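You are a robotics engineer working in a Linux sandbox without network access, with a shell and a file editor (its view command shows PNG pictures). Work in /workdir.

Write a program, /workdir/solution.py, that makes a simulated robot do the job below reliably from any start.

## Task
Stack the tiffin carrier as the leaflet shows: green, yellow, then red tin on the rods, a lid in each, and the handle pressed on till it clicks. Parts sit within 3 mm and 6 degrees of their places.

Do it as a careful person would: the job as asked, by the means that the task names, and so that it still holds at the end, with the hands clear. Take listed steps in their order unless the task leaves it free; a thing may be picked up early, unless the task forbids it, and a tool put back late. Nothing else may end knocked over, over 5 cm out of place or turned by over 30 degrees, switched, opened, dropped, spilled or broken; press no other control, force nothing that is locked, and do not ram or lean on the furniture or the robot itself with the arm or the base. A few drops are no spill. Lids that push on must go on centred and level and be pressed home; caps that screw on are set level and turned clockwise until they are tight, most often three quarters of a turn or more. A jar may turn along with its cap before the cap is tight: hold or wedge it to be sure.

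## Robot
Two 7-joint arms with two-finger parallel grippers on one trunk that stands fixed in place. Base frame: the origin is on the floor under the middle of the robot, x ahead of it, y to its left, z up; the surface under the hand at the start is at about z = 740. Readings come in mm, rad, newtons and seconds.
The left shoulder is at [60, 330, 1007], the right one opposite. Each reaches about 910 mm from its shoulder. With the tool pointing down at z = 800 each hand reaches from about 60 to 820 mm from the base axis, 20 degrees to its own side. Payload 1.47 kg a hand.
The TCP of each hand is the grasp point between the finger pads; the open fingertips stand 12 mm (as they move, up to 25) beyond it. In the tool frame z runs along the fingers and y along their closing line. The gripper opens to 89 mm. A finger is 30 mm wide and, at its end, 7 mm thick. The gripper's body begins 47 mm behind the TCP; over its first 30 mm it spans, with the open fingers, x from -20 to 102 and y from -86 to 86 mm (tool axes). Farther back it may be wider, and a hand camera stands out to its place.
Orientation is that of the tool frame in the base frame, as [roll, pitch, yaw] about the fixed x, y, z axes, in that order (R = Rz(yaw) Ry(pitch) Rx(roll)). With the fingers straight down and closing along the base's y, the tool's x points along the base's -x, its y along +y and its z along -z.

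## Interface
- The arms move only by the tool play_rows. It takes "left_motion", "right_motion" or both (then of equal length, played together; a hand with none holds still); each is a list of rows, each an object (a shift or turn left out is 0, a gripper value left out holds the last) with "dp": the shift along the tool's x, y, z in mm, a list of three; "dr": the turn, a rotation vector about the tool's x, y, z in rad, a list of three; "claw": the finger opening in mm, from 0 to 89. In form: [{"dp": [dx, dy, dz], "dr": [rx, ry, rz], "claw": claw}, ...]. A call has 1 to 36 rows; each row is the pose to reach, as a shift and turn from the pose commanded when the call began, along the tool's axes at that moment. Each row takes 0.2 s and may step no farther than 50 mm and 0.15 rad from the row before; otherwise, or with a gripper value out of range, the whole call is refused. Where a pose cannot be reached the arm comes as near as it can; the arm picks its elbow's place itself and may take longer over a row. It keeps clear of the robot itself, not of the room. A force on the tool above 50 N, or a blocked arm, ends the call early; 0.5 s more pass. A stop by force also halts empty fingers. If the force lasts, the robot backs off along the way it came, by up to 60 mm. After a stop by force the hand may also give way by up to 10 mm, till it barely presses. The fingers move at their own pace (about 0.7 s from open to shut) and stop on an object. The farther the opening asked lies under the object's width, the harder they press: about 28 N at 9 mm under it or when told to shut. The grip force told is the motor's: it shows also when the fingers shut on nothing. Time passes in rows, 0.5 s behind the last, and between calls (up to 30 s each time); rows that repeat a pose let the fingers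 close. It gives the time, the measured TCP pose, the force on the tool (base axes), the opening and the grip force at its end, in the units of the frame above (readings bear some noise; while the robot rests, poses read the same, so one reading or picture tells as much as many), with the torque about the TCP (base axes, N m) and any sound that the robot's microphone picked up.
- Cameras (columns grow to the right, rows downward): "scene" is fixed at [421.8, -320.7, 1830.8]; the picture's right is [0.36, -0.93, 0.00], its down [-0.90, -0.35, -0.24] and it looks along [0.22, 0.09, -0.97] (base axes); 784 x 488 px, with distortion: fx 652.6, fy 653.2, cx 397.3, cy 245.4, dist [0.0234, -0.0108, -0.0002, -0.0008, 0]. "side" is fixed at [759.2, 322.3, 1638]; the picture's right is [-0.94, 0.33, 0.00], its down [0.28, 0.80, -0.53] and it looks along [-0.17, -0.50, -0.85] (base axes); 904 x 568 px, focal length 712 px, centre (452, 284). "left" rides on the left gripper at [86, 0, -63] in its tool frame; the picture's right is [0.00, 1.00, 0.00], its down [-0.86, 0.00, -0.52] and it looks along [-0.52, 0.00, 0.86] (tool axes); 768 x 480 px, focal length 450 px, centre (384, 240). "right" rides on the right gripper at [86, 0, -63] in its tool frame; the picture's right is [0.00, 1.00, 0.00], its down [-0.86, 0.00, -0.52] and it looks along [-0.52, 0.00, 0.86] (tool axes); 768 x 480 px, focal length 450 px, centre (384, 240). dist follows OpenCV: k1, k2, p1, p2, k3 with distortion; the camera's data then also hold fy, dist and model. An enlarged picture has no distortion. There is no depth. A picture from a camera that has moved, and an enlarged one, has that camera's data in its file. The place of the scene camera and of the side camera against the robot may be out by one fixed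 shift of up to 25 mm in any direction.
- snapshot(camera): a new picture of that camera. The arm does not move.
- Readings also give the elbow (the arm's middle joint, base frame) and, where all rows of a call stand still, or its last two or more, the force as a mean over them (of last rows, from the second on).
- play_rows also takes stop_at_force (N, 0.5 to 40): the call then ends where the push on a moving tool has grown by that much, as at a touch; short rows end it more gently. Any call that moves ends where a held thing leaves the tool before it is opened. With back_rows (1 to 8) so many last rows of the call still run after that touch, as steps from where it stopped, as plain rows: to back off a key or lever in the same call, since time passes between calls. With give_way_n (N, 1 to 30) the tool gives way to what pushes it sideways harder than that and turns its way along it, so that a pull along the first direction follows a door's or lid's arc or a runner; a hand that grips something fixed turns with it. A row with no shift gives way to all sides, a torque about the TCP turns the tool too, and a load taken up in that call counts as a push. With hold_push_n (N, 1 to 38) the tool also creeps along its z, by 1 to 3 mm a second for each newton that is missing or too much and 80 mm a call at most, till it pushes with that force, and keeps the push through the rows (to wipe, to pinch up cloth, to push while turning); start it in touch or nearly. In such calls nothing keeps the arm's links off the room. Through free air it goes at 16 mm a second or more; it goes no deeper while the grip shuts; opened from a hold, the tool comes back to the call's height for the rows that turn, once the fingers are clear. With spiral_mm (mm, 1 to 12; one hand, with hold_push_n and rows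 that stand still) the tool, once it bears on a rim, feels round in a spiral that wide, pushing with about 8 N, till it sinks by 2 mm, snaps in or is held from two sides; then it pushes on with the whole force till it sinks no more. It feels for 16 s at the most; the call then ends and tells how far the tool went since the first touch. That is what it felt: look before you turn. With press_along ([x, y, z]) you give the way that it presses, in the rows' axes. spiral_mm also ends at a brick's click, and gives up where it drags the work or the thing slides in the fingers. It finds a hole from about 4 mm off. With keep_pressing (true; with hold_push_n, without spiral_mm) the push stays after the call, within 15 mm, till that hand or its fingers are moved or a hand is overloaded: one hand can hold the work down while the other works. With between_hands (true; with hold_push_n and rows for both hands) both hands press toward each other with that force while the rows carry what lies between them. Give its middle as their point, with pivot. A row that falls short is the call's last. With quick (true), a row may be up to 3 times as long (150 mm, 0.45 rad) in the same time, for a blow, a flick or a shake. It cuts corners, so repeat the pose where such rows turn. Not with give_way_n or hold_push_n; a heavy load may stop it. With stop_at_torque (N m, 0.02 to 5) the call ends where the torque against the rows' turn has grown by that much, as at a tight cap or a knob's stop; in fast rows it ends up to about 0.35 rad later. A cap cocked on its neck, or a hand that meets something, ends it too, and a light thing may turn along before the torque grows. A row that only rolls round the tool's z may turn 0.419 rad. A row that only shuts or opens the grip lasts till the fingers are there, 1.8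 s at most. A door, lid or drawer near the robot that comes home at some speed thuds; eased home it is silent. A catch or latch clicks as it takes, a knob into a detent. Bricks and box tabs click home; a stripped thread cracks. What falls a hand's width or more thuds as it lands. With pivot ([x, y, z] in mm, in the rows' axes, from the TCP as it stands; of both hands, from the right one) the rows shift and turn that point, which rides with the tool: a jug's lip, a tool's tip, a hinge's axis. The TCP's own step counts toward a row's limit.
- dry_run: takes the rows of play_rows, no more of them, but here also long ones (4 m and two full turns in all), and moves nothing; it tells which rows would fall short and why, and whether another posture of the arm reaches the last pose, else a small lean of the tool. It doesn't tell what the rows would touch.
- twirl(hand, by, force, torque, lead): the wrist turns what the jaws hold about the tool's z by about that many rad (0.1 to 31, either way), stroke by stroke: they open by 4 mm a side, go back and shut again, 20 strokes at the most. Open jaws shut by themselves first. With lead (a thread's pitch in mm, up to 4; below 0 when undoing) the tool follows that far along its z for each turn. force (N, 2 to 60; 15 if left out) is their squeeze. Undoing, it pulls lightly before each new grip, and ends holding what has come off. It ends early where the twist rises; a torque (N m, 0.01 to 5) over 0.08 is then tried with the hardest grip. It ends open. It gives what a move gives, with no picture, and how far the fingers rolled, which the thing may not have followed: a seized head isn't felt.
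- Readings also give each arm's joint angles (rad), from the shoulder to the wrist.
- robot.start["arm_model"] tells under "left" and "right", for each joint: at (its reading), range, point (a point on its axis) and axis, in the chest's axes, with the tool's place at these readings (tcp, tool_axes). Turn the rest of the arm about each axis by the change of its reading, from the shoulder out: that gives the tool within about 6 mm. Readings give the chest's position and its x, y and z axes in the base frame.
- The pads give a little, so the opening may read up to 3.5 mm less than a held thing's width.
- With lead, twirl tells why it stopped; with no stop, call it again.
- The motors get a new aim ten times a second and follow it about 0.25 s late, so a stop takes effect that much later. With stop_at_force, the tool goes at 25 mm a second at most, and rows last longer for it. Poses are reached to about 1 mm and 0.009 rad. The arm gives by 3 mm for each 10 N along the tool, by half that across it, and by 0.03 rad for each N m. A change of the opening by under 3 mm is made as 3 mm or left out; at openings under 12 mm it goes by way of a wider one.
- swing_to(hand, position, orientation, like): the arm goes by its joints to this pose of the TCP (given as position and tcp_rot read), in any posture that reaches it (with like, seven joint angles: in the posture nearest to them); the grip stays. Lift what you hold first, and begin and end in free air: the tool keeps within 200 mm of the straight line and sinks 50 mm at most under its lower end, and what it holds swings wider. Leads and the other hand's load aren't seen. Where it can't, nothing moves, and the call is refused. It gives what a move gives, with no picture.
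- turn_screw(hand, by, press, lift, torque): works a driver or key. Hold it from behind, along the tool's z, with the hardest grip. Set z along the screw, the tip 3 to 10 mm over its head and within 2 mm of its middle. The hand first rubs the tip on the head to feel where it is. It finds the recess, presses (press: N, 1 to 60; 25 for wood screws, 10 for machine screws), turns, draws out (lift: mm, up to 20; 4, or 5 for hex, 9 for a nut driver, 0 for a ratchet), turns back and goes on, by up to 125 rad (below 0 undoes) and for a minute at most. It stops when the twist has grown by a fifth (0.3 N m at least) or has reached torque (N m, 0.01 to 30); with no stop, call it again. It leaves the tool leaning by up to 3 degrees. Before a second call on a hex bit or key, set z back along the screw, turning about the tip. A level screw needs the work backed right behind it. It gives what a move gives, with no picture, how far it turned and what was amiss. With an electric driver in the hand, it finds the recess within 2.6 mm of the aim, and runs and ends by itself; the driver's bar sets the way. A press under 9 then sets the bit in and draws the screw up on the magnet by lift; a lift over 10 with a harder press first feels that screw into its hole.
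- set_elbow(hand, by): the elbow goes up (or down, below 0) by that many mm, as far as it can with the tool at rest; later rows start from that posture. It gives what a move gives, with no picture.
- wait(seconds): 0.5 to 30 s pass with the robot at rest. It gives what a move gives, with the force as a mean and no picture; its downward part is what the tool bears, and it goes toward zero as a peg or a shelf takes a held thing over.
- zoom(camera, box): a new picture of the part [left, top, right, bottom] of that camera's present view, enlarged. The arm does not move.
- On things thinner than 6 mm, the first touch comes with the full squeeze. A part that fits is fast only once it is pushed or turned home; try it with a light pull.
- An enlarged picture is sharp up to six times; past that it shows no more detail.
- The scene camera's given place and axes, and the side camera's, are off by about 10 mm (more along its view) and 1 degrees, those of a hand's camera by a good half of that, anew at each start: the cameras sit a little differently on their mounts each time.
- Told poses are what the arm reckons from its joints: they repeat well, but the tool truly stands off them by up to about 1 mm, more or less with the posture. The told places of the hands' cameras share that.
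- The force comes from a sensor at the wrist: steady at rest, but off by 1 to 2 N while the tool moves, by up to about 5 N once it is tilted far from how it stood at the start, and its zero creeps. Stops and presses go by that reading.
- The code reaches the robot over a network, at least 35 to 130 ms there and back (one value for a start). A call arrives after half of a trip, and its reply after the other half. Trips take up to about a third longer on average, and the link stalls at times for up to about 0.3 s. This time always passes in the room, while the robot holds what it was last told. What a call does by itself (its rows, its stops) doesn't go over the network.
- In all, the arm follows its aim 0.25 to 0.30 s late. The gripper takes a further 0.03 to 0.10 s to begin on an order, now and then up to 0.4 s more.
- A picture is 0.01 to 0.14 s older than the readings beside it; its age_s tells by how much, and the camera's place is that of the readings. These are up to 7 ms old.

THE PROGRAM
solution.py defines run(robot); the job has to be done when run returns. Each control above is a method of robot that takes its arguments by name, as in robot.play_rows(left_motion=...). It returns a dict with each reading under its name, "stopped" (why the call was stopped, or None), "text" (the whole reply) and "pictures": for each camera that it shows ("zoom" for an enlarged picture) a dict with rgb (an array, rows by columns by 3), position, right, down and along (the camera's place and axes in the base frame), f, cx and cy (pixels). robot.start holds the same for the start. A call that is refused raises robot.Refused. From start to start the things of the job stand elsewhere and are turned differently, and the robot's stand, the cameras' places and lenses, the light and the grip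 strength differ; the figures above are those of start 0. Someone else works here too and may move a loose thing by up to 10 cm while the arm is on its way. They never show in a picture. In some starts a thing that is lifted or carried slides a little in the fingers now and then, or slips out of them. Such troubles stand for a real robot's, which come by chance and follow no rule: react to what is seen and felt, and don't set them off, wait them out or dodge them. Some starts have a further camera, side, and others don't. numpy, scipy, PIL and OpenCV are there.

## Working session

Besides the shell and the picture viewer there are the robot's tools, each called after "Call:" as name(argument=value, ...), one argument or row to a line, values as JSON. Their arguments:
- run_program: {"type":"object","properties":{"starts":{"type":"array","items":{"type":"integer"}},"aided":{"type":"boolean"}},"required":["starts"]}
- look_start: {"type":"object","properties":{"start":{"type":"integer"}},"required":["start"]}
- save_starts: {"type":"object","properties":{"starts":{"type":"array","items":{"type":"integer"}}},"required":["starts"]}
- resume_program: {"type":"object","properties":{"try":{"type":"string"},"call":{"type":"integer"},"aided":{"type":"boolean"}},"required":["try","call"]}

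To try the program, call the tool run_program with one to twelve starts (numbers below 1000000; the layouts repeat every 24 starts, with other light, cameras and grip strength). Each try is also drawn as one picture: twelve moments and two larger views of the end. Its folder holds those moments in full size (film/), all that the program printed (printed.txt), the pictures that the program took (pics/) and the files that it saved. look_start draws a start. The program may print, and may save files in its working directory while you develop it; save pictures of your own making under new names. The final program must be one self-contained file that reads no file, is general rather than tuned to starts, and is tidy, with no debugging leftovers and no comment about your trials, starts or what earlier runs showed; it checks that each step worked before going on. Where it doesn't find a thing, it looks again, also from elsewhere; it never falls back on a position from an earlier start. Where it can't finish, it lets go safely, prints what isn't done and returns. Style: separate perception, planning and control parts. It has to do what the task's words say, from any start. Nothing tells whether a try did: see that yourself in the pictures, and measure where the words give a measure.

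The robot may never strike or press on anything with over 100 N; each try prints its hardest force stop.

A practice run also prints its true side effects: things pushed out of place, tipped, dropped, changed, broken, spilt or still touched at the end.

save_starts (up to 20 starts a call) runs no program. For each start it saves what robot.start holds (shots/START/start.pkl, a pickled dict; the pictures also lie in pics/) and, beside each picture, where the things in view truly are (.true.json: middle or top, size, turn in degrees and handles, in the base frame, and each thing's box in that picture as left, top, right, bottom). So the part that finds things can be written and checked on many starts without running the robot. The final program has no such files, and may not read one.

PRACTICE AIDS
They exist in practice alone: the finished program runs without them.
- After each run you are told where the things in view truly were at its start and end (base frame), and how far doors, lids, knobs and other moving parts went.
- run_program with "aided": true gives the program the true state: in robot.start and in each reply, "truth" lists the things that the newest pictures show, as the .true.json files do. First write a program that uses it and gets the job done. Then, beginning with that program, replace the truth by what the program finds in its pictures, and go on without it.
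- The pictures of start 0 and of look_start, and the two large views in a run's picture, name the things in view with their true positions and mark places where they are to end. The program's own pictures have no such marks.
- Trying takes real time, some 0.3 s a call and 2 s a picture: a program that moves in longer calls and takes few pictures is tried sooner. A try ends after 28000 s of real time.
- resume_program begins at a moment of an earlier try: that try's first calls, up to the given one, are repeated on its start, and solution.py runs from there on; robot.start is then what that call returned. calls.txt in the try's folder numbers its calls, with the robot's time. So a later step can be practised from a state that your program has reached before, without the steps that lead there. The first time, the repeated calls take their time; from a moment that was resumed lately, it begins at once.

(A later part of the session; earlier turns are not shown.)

View /workdir/runs/059_start98/film.png

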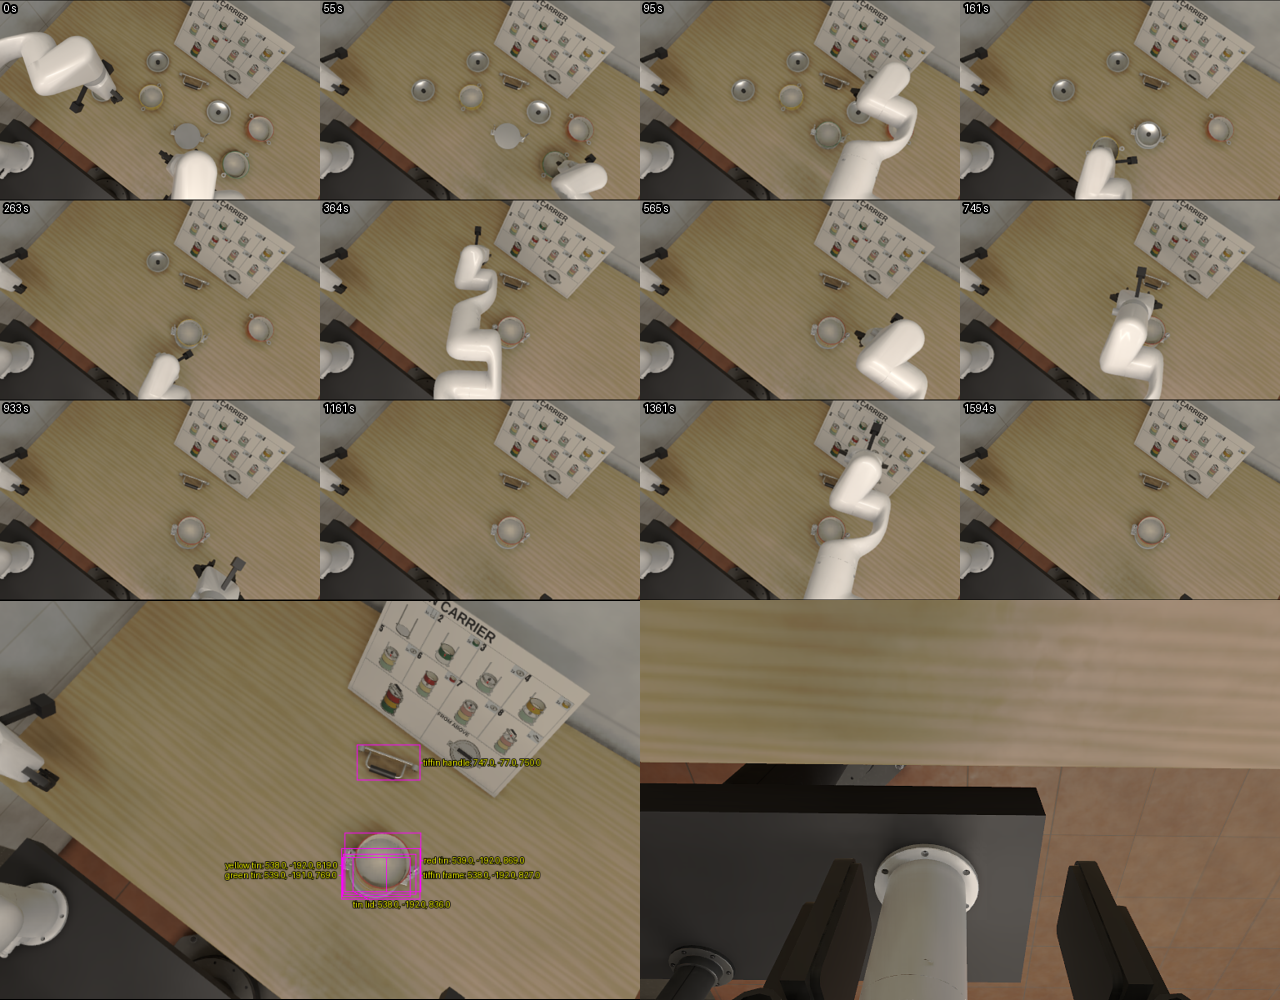

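Call:
run_program(
  starts=[72000,72026,72052,72078,72104,72130,72157,72183,72209,72235,72261,72287],
)

```text
start 72000: the program ran to its end; ended at 427 s after 211 calls; force stops 0; side effects: none; picture: runs/060_start72000/film.png
truly, at the start (base frame, mm): tiffin frame middle [567.0, -147.0, 827.0], turned 6.0 degrees; green tin middle [442.0, -379.0, 764.0], turned 65.0 degrees; tin lid middle [669.0, 89.0, 748.0], turned -75.0 degrees; yellow tin middle [529.0, 29.0, 764.0], turned 85.0 degrees; tin lid middle [701.0, -405.0, 748.0], turned -1.0 degrees; red tin middle [830.0, -571.0, 764.0], turned 104.0 degrees; tin lid middle [747.0, -100.0, 748.0], turned -110.0 degrees; tiffin handle middle [739.0, -223.0, 750.0], turned -169.0 degrees
truly, at the end (base frame, mm): tiffin frame middle [567.0, -147.0, 827.0], turned 7.0 degrees; green tin middle [567.0, -146.0, 769.0], turned 6.0 degrees; tin lid middle [568.0, -147.0, 886.0], turned -84.0 degrees; yellow tin middle [567.0, -146.0, 819.0], turned 6.0 degrees; tin lid middle [568.0, -146.0, 786.0], turned 33.0 degrees; red tin middle [568.0, -147.0, 869.0], turned -174.0 degrees; tin lid middle [567.0, -146.0, 836.0], turned -119.0 degrees; tiffin handle middle [567.0, -147.0, 920.0], turned -173.0 degrees
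The carrier is stacked and its handle has clicked.

start 72026: the program ran to its end; ended at 534 s after 240 calls; force stops 0; side effects: none; picture: runs/060_start72026/film.png
truly, at the start (base frame, mm): tiffin frame middle [538.0, -191.0, 827.0], turned 112.0 degrees; green tin middle [547.0, -411.0, 764.0], turned -16.0 degrees; tin lid middle [487.0, 225.0, 748.0], turned 113.0 degrees; yellow tin middle [581.0, 29.0, 764.0], turned 3.0 degrees; tin lid middle [700.0, -244.0, 748.0], turned -90.0 degrees; red tin middle [730.0, -420.0, 764.0], turned -117.0 degrees; tin lid middle [740.0, 109.0, 748.0], turned -70.0 degrees; tiffin handle middle [747.0, -77.0, 750.0], turned -76.0 degrees
truly, at the end (base frame, mm): tiffin frame middle [538.0, -191.0, 827.0], turned 111.0 degrees; green tin middle [539.0, -192.0, 769.0], turned -69.0 degrees; tin lid middle [538.0, -191.0, 836.0], turned -11.0 degrees; yellow tin middle [538.0, -191.0, 819.0], turned -69.0 degrees; tin lid middle [540.0, -191.0, 786.0], turned -129.0 degrees; red tin middle [538.0, -192.0, 869.0], turned 111.0 degrees; tin lid middle [539.0, -192.0, 886.0], turned -79.0 degrees; tiffin handle middle [538.0, -191.0, 920.0], turned 111.0 degrees
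The carrier is stacked and its handle has clicked.

start 72052: the program ran to its end; ended at 493 s after 228 calls; force stops 0; side effects: none; picture: runs/060_start72052/film.png
truly, at the start (base frame, mm): tiffin frame middle [661.0, -184.0, 827.0], turned 8.0 degrees; green tin middle [530.0, -363.0, 764.0], turned -86.0 degrees; tin lid middle [599.0, 184.0, 748.0], turned -88.0 degrees; yellow tin middle [421.0, 34.0, 764.0], turned -115.0 degrees; tin lid middle [465.0, -162.0, 748.0], turned 74.0 degrees; red tin middle [540.0, -559.0, 764.0], turned -1.0 degrees; tin lid middle [697.0, 18.0, 748.0], turned 13.0 degrees; tiffin handle middle [788.0, -153.0, 764.0], turned -99.0 degrees
truly, at the end (base frame, mm): tiffin frame middle [662.0, -185.0, 827.0], turned 10.0 degrees; green tin middle [661.0, -185.0, 769.0], turned -170.0 degrees; tin lid middle [663.0, -184.0, 886.0], turned -111.0 degrees; yellow tin middle [663.0, -185.0, 819.0], turned -169.0 degrees; tin lid middle [661.0, -185.0, 786.0], turned 84.0 degrees; red tin middle [663.0, -185.0, 869.0], turned 11.0 degrees; tin lid middle [663.0, -185.0, 836.0], turned -7.0 degrees; tiffin handle middle [662.0, -185.0, 920.0], turned 10.0 degrees
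Setback: the green tin has moved.
The carrier is stacked and its handle has clicked.

start 72078: the program ran to its end; ended at 537 s after 259 calls; force stops 0; side effects: none; picture: runs/060_start72078/film.png
truly, at the start (base frame, mm): tiffin frame middle [679.0, -81.0, 827.0], turned -150.0 degrees; green tin middle [549.0, -287.0, 764.0], turned -63.0 degrees; tin lid middle [723.0, 291.0, 748.0], turned -7.0 degrees; yellow tin middle [531.0, 95.0, 764.0], turned -4.0 degrees; tin lid middle [753.0, -283.0, 748.0], turned 0.0 degrees; red tin middle [721.0, -503.0, 764.0], turned -12.0 degrees; tin lid middle [681.0, 76.0, 748.0], turned -93.0 degrees; tiffin handle middle [422.0, -90.0, 750.0], turned -55.0 degrees
truly, at the end (base frame, mm): tiffin frame middle [679.0, -80.0, 827.0], turned -150.0 degrees; green tin middle [680.0, -81.0, 769.0], turned 30.0 degrees; tin lid middle [679.0, -79.0, 886.0], turned -75.0 degrees; yellow tin middle [679.0, -80.0, 819.0], turned 29.0 degrees; tin lid middle [680.0, -81.0, 786.0], turned -31.0 degrees; red tin middle [679.0, -80.0, 869.0], turned 30.0 degrees; tin lid middle [680.0, -81.0, 836.0], turned -108.0 degrees; tiffin handle middle [679.0, -80.0, 920.0], turned 30.0 degrees
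Setback: the green tin has moved.
Setback: the part left the fingers.
The carrier is stacked and its handle has clicked.

start 72104: the program ran to its end; ended at 739 s after 344 calls; force stops 0; side effects: none; picture: runs/060_start72104/film.png
truly, at the start (base frame, mm): tiffin frame middle [623.0, -68.0, 827.0], turned -173.0 degrees; green tin middle [447.0, -150.0, 764.0], turned -61.0 degrees; tin lid middle [682.0, 382.0, 748.0], turned -46.0 degrees; yellow tin middle [480.0, 155.0, 764.0], turned 114.0 degrees; tin lid middle [660.0, -445.0, 748.0], turned 33.0 degrees; red tin middle [467.0, -460.0, 764.0], turned 95.0 degrees; tin lid middle [707.0, 111.0, 748.0], turned -168.0 degrees; tiffin handle middle [765.0, -71.0, 750.0], turned 77.0 degrees
truly, at the end (base frame, mm): tiffin frame middle [623.0, -68.0, 827.0], turned -173.0 degrees; green tin middle [624.0, -68.0, 769.0], turned 7.0 degrees; tin lid middle [625.0, -67.0, 886.0], turned -162.0 degrees; yellow tin middle [624.0, -67.0, 819.0], turned -173.0 degrees; tin lid middle [624.0, -68.0, 786.0], turned 69.0 degrees; red tin middle [624.0, -67.0, 869.0], turned -174.0 degrees; tin lid middle [624.0, -67.0, 836.0], turned -174.0 degrees; tiffin handle middle [623.0, -68.0, 920.0], turned 7.0 degrees
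Setback: the part left the fingers.
Setback: the part left the fingers.
Setback: the part left the fingers.
Setback: the part left the fingers.
Setback: the part left the fingers.
The carrier is stacked and its handle has clicked.

start 72130: the program ran to its end; ended at 543 s after 262 calls; force stops 0; side effects: none; picture: runs/060_start72130/film.png
truly, at the start (base frame, mm): tiffin frame middle [563.0, -34.0, 827.0], turned 8.0 degrees; green tin middle [482.0, -240.0, 764.0], turned -9.0 degrees; tin lid middle [688.0, 342.0, 748.0], turned 73.0 degrees; yellow tin middle [482.0, 167.0, 764.0], turned 10.0 degrees; tin lid middle [764.0, -256.0, 748.0], turned -160.0 degrees; red tin middle [756.0, -478.0, 764.0], turned 22.0 degrees; tin lid middle [713.0, 162.0, 748.0], turned -70.0 degrees; tiffin handle middle [731.0, -77.0, 750.0], turned 37.0 degrees
truly, at the end (base frame, mm): tiffin frame middle [564.0, -34.0, 827.0], turned 8.0 degrees; green tin middle [565.0, -35.0, 769.0], turned 7.0 degrees; tin lid middle [565.0, -32.0, 886.0], turned 43.0 degrees; yellow tin middle [565.0, -34.0, 819.0], turned 7.0 degrees; tin lid middle [565.0, -34.0, 786.0], turned 178.0 degrees; red tin middle [565.0, -33.0, 869.0], turned 8.0 degrees; tin lid middle [565.0, -33.0, 836.0], turned -129.0 degrees; tiffin handle middle [564.0, -34.0, 920.0], turned 8.0 degrees
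The carrier is stacked and its handle has clicked.

start 72157: the program ran to its end; ended at 573 s after 288 calls; force stops 0; side effects: none; picture: runs/060_start72157/film.png
truly, at the start (base frame, mm): tiffin frame middle [519.0, -101.0, 827.0], turned 169.0 degrees; green tin middle [511.0, -306.0, 764.0], turned -78.0 degrees; tin lid middle [556.0, 260.0, 748.0], turned 167.0 degrees; yellow tin middle [512.0, 81.0, 764.0], turned 17.0 degrees; tin lid middle [690.0, -271.0, 748.0], turned -87.0 degrees; red tin middle [736.0, -433.0, 764.0], turned -1.0 degrees; tin lid middle [703.0, 81.0, 748.0], turned -126.0 degrees; tiffin handle middle [704.0, -98.0, 750.0], turned -156.0 degrees
truly, at the end (base frame, mm): tiffin frame middle [519.0, -101.0, 827.0], turned 168.0 degrees; green tin middle [520.0, -101.0, 769.0], turned -12.0 degrees; tin lid middle [520.0, -101.0, 886.0], turned 111.0 degrees; yellow tin middle [520.0, -100.0, 819.0], turned -13.0 degrees; tin lid middle [521.0, -101.0, 786.0], turned -68.0 degrees; red tin middle [520.0, -101.0, 869.0], turned -13.0 degrees; tin lid middle [520.0, -100.0, 836.0], turned -147.0 degrees; tiffin handle middle [519.0, -101.0, 920.0], turned 168.0 degrees
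Setback: the part left the fingers.
Setback: the part left the fingers.
Setback: the lid has moved.
Setback: the part left the fingers.
The carrier is stacked and its handle has clicked.

start 72183: the program ran to its end; ended at 590 s after 282 calls; force stops 0; side effects: none; picture: runs/060_start72183/film.png
truly, at the start (base frame, mm): tiffin frame middle [525.0, -87.0, 827.0], turned 35.0 degrees; green tin middle [502.0, -301.0, 764.0], turned 131.0 degrees; tin lid middle [738.0, 333.0, 748.0], turned -103.0 degrees; yellow tin middle [568.0, 140.0, 764.0], turned 100.0 degrees; tin lid middle [687.0, -267.0, 748.0], turned -178.0 degrees; red tin middle [595.0, -489.0, 764.0], turned 16.0 degrees; tin lid middle [729.0, 127.0, 748.0], turned -70.0 degrees; tiffin handle middle [680.0, -54.0, 750.0], turned -111.0 degrees
truly, at the end (base frame, mm): tiffin frame middle [527.0, -86.0, 827.0], turned 35.0 degrees; green tin middle [528.0, -85.0, 769.0], turned -145.0 degrees; tin lid middle [528.0, -85.0, 886.0], turned 179.0 degrees; yellow tin middle [527.0, -85.0, 819.0], turned 35.0 degrees; tin lid middle [527.0, -85.0, 786.0], turned 175.0 degrees; red tin middle [527.0, -85.0, 869.0], turned 36.0 degrees; tin lid middle [528.0, -85.0, 836.0], turned -166.0 degrees; tiffin handle middle [527.0, -86.0, 920.0], turned -145.0 degrees
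Setback: the part left the fingers.
Setback: the part left the fingers.
The carrier is stacked and its handle has clicked.

start 72209: the program ran to its end; ended at 553 s after 259 calls; force stops 0; side effects: none; picture: runs/060_start72209/film.png
truly, at the start (base frame, mm): tiffin frame middle [602.0, -48.0, 827.0], turned 78.0 degrees; green tin middle [406.0, -148.0, 764.0], turned -147.0 degrees; tin lid middle [709.0, 335.0, 748.0], turned 162.0 degrees; yellow tin middle [454.0, 175.0, 764.0], turned 0.0 degrees; tin lid middle [730.0, -253.0, 748.0], turned -127.0 degrees; red tin middle [559.0, -441.0, 764.0], turned -80.0 degrees; tin lid middle [663.0, 174.0, 748.0], turned 139.0 degrees; tiffin handle middle [746.0, -21.0, 750.0], turned 68.0 degrees
truly, at the end (base frame, mm): tiffin frame middle [603.0, -47.0, 827.0], turned 78.0 degrees; green tin middle [603.0, -48.0, 769.0], turned -102.0 degrees; tin lid middle [603.0, -46.0, 886.0], turned 124.0 degrees; yellow tin middle [603.0, -47.0, 819.0], turned 78.0 degrees; tin lid middle [604.0, -49.0, 786.0], turned -79.0 degrees; red tin middle [602.0, -47.0, 869.0], turned 78.0 degrees; tin lid middle [604.0, -46.0, 836.0], turned 86.0 degrees; tiffin handle middle [603.0, -47.0, 920.0], turned 78.0 degrees
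The carrier is stacked and its handle has clicked.

start 72235: the program ran to its end; ended at 586 s after 268 calls; force stops 0; side effects: none; picture: runs/060_start72235/film.png
truly, at the start (base frame, mm): tiffin frame middle [640.0, -103.0, 827.0], turned 148.0 degrees; green tin middle [564.0, -297.0, 764.0], turned -45.0 degrees; tin lid middle [779.0, 262.0, 748.0], turned 128.0 degrees; yellow tin middle [380.0, 70.0, 764.0], turned 128.0 degrees; tin lid middle [757.0, -322.0, 748.0], turned 152.0 degrees; red tin middle [688.0, -530.0, 764.0], turned -76.0 degrees; tin lid middle [712.0, 71.0, 748.0], turned 57.0 degrees; tiffin handle middle [800.0, -110.0, 764.0], turned -92.0 degrees
truly, at the end (base frame, mm): tiffin frame middle [640.0, -103.0, 827.0], turned 147.0 degrees; green tin middle [641.0, -102.0, 769.0], turned -33.0 degrees; tin lid middle [641.0, -104.0, 886.0], turned 77.0 degrees; yellow tin middle [640.0, -103.0, 819.0], turned -33.0 degrees; tin lid middle [642.0, -102.0, 786.0], turned 60.0 degrees; red tin middle [641.0, -102.0, 869.0], turned -32.0 degrees; tin lid middle [641.0, -103.0, 836.0], turned 9.0 degrees; tiffin handle middle [640.0, -103.0, 920.0], turned 148.0 degrees
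Setback: the part left the fingers.
Setback: the part left the fingers.
The carrier is stacked and its handle has clicked.

start 72261: the program ran to its end; ended at 792 s after 374 calls; force stops 0; side effects: none; picture: runs/060_start72261/film.png
truly, at the start (base frame, mm): tiffin frame middle [574.0, -1.0, 827.0], turned 79.0 degrees; green tin middle [488.0, -229.0, 764.0], turned -6.0 degrees; tin lid middle [694.0, 331.0, 748.0], turned 5.0 degrees; yellow tin middle [525.0, 202.0, 764.0], turned 144.0 degrees; tin lid middle [783.0, -269.0, 748.0], turned 84.0 degrees; red tin middle [616.0, -410.0, 764.0], turned -175.0 degrees; tin lid middle [730.0, 86.0, 748.0], turned 83.0 degrees; tiffin handle middle [742.0, -97.0, 750.0], turned -89.0 degrees
truly, at the end (base frame, mm): tiffin frame middle [574.0, 0.0, 827.0], turned 80.0 degrees; green tin middle [574.0, 1.0, 769.0], turned 79.0 degrees; tin lid middle [574.0, 1.0, 886.0], turned -61.0 degrees; yellow tin middle [574.0, 0.0, 819.0], turned -100.0 degrees; tin lid middle [575.0, 2.0, 786.0], turned 170.0 degrees; red tin middle [574.0, 1.0, 869.0], turned -100.0 degrees; tin lid middle [574.0, 1.0, 836.0], turned 42.0 degrees; tiffin handle middle [574.0, 0.0, 920.0], turned -100.0 degrees
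Setback: the part left the fingers.
Setback: the part left the fingers.
Setback: the part left the fingers.
Setback: the part left the fingers.
Setback: the part left the fingers.
Setback: the part left the fingers.
Setback: the part left the fingers.
The carrier is stacked and its handle has clicked.

start 72287: the program ran to its end; ended at 511 s after 237 calls; force stops 0; side effects: none; picture: runs/060_start72287/film.png
truly, at the start (base frame, mm): tiffin frame middle [644.0, -124.0, 827.0], turned -87.0 degrees; green tin middle [434.0, -291.0, 764.0], turned -59.0 degrees; tin lid middle [781.0, 286.0, 748.0], turned -62.0 degrees; yellow tin middle [521.0, 60.0, 764.0], turned -102.0 degrees; tin lid middle [694.0, -347.0, 748.0], turned -87.0 degrees; red tin middle [623.0, -484.0, 764.0], turned -1.0 degrees; tin lid middle [666.0, 62.0, 748.0], turned -76.0 degrees; tiffin handle middle [817.0, -170.0, 750.0], turned 25.0 degrees
truly, at the end (base frame, mm): tiffin frame middle [644.0, -124.0, 827.0], turned -87.0 degrees; green tin middle [644.0, -124.0, 769.0], turned 93.0 degrees; tin lid middle [642.0, -124.0, 886.0], turned -124.0 degrees; yellow tin middle [643.0, -123.0, 819.0], turned -87.0 degrees; tin lid middle [644.0, -123.0, 786.0], turned -38.0 degrees; red tin middle [644.0, -123.0, 869.0], turned 94.0 degrees; tin lid middle [644.0, -123.0, 836.0], turned -42.0 degrees; tiffin handle middle [644.0, -124.0, 920.0], turned 93.0 degrees
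The carrier is stacked and its handle has clicked.
```

```bash
cd /workdir; cmp solution.py good_058.py && echo same; ls -d runs/05[78]_* runs/060_* | wc -l; cat runs/05[78]_*/printed.txt runs/060_*/printed.txt | sort | uniq -c | cut -c1-120; echo tries with slips: $(grep -l "left the fingers" runs/05[78]_*/printed.txt runs/060_*/printed.txt | wc -l); grep -nE "open\(|truth|pickle|import os|import sys" solution.py
```

```text
same
36
      4 Setback: the green tin has moved.
      6 Setback: the lid has moved.
     66 Setback: the part left the fingers.
      1 Setback: the yellow tin has moved.
     36 The carrier is stacked and its handle has clicked.
tries with slips: 19
```

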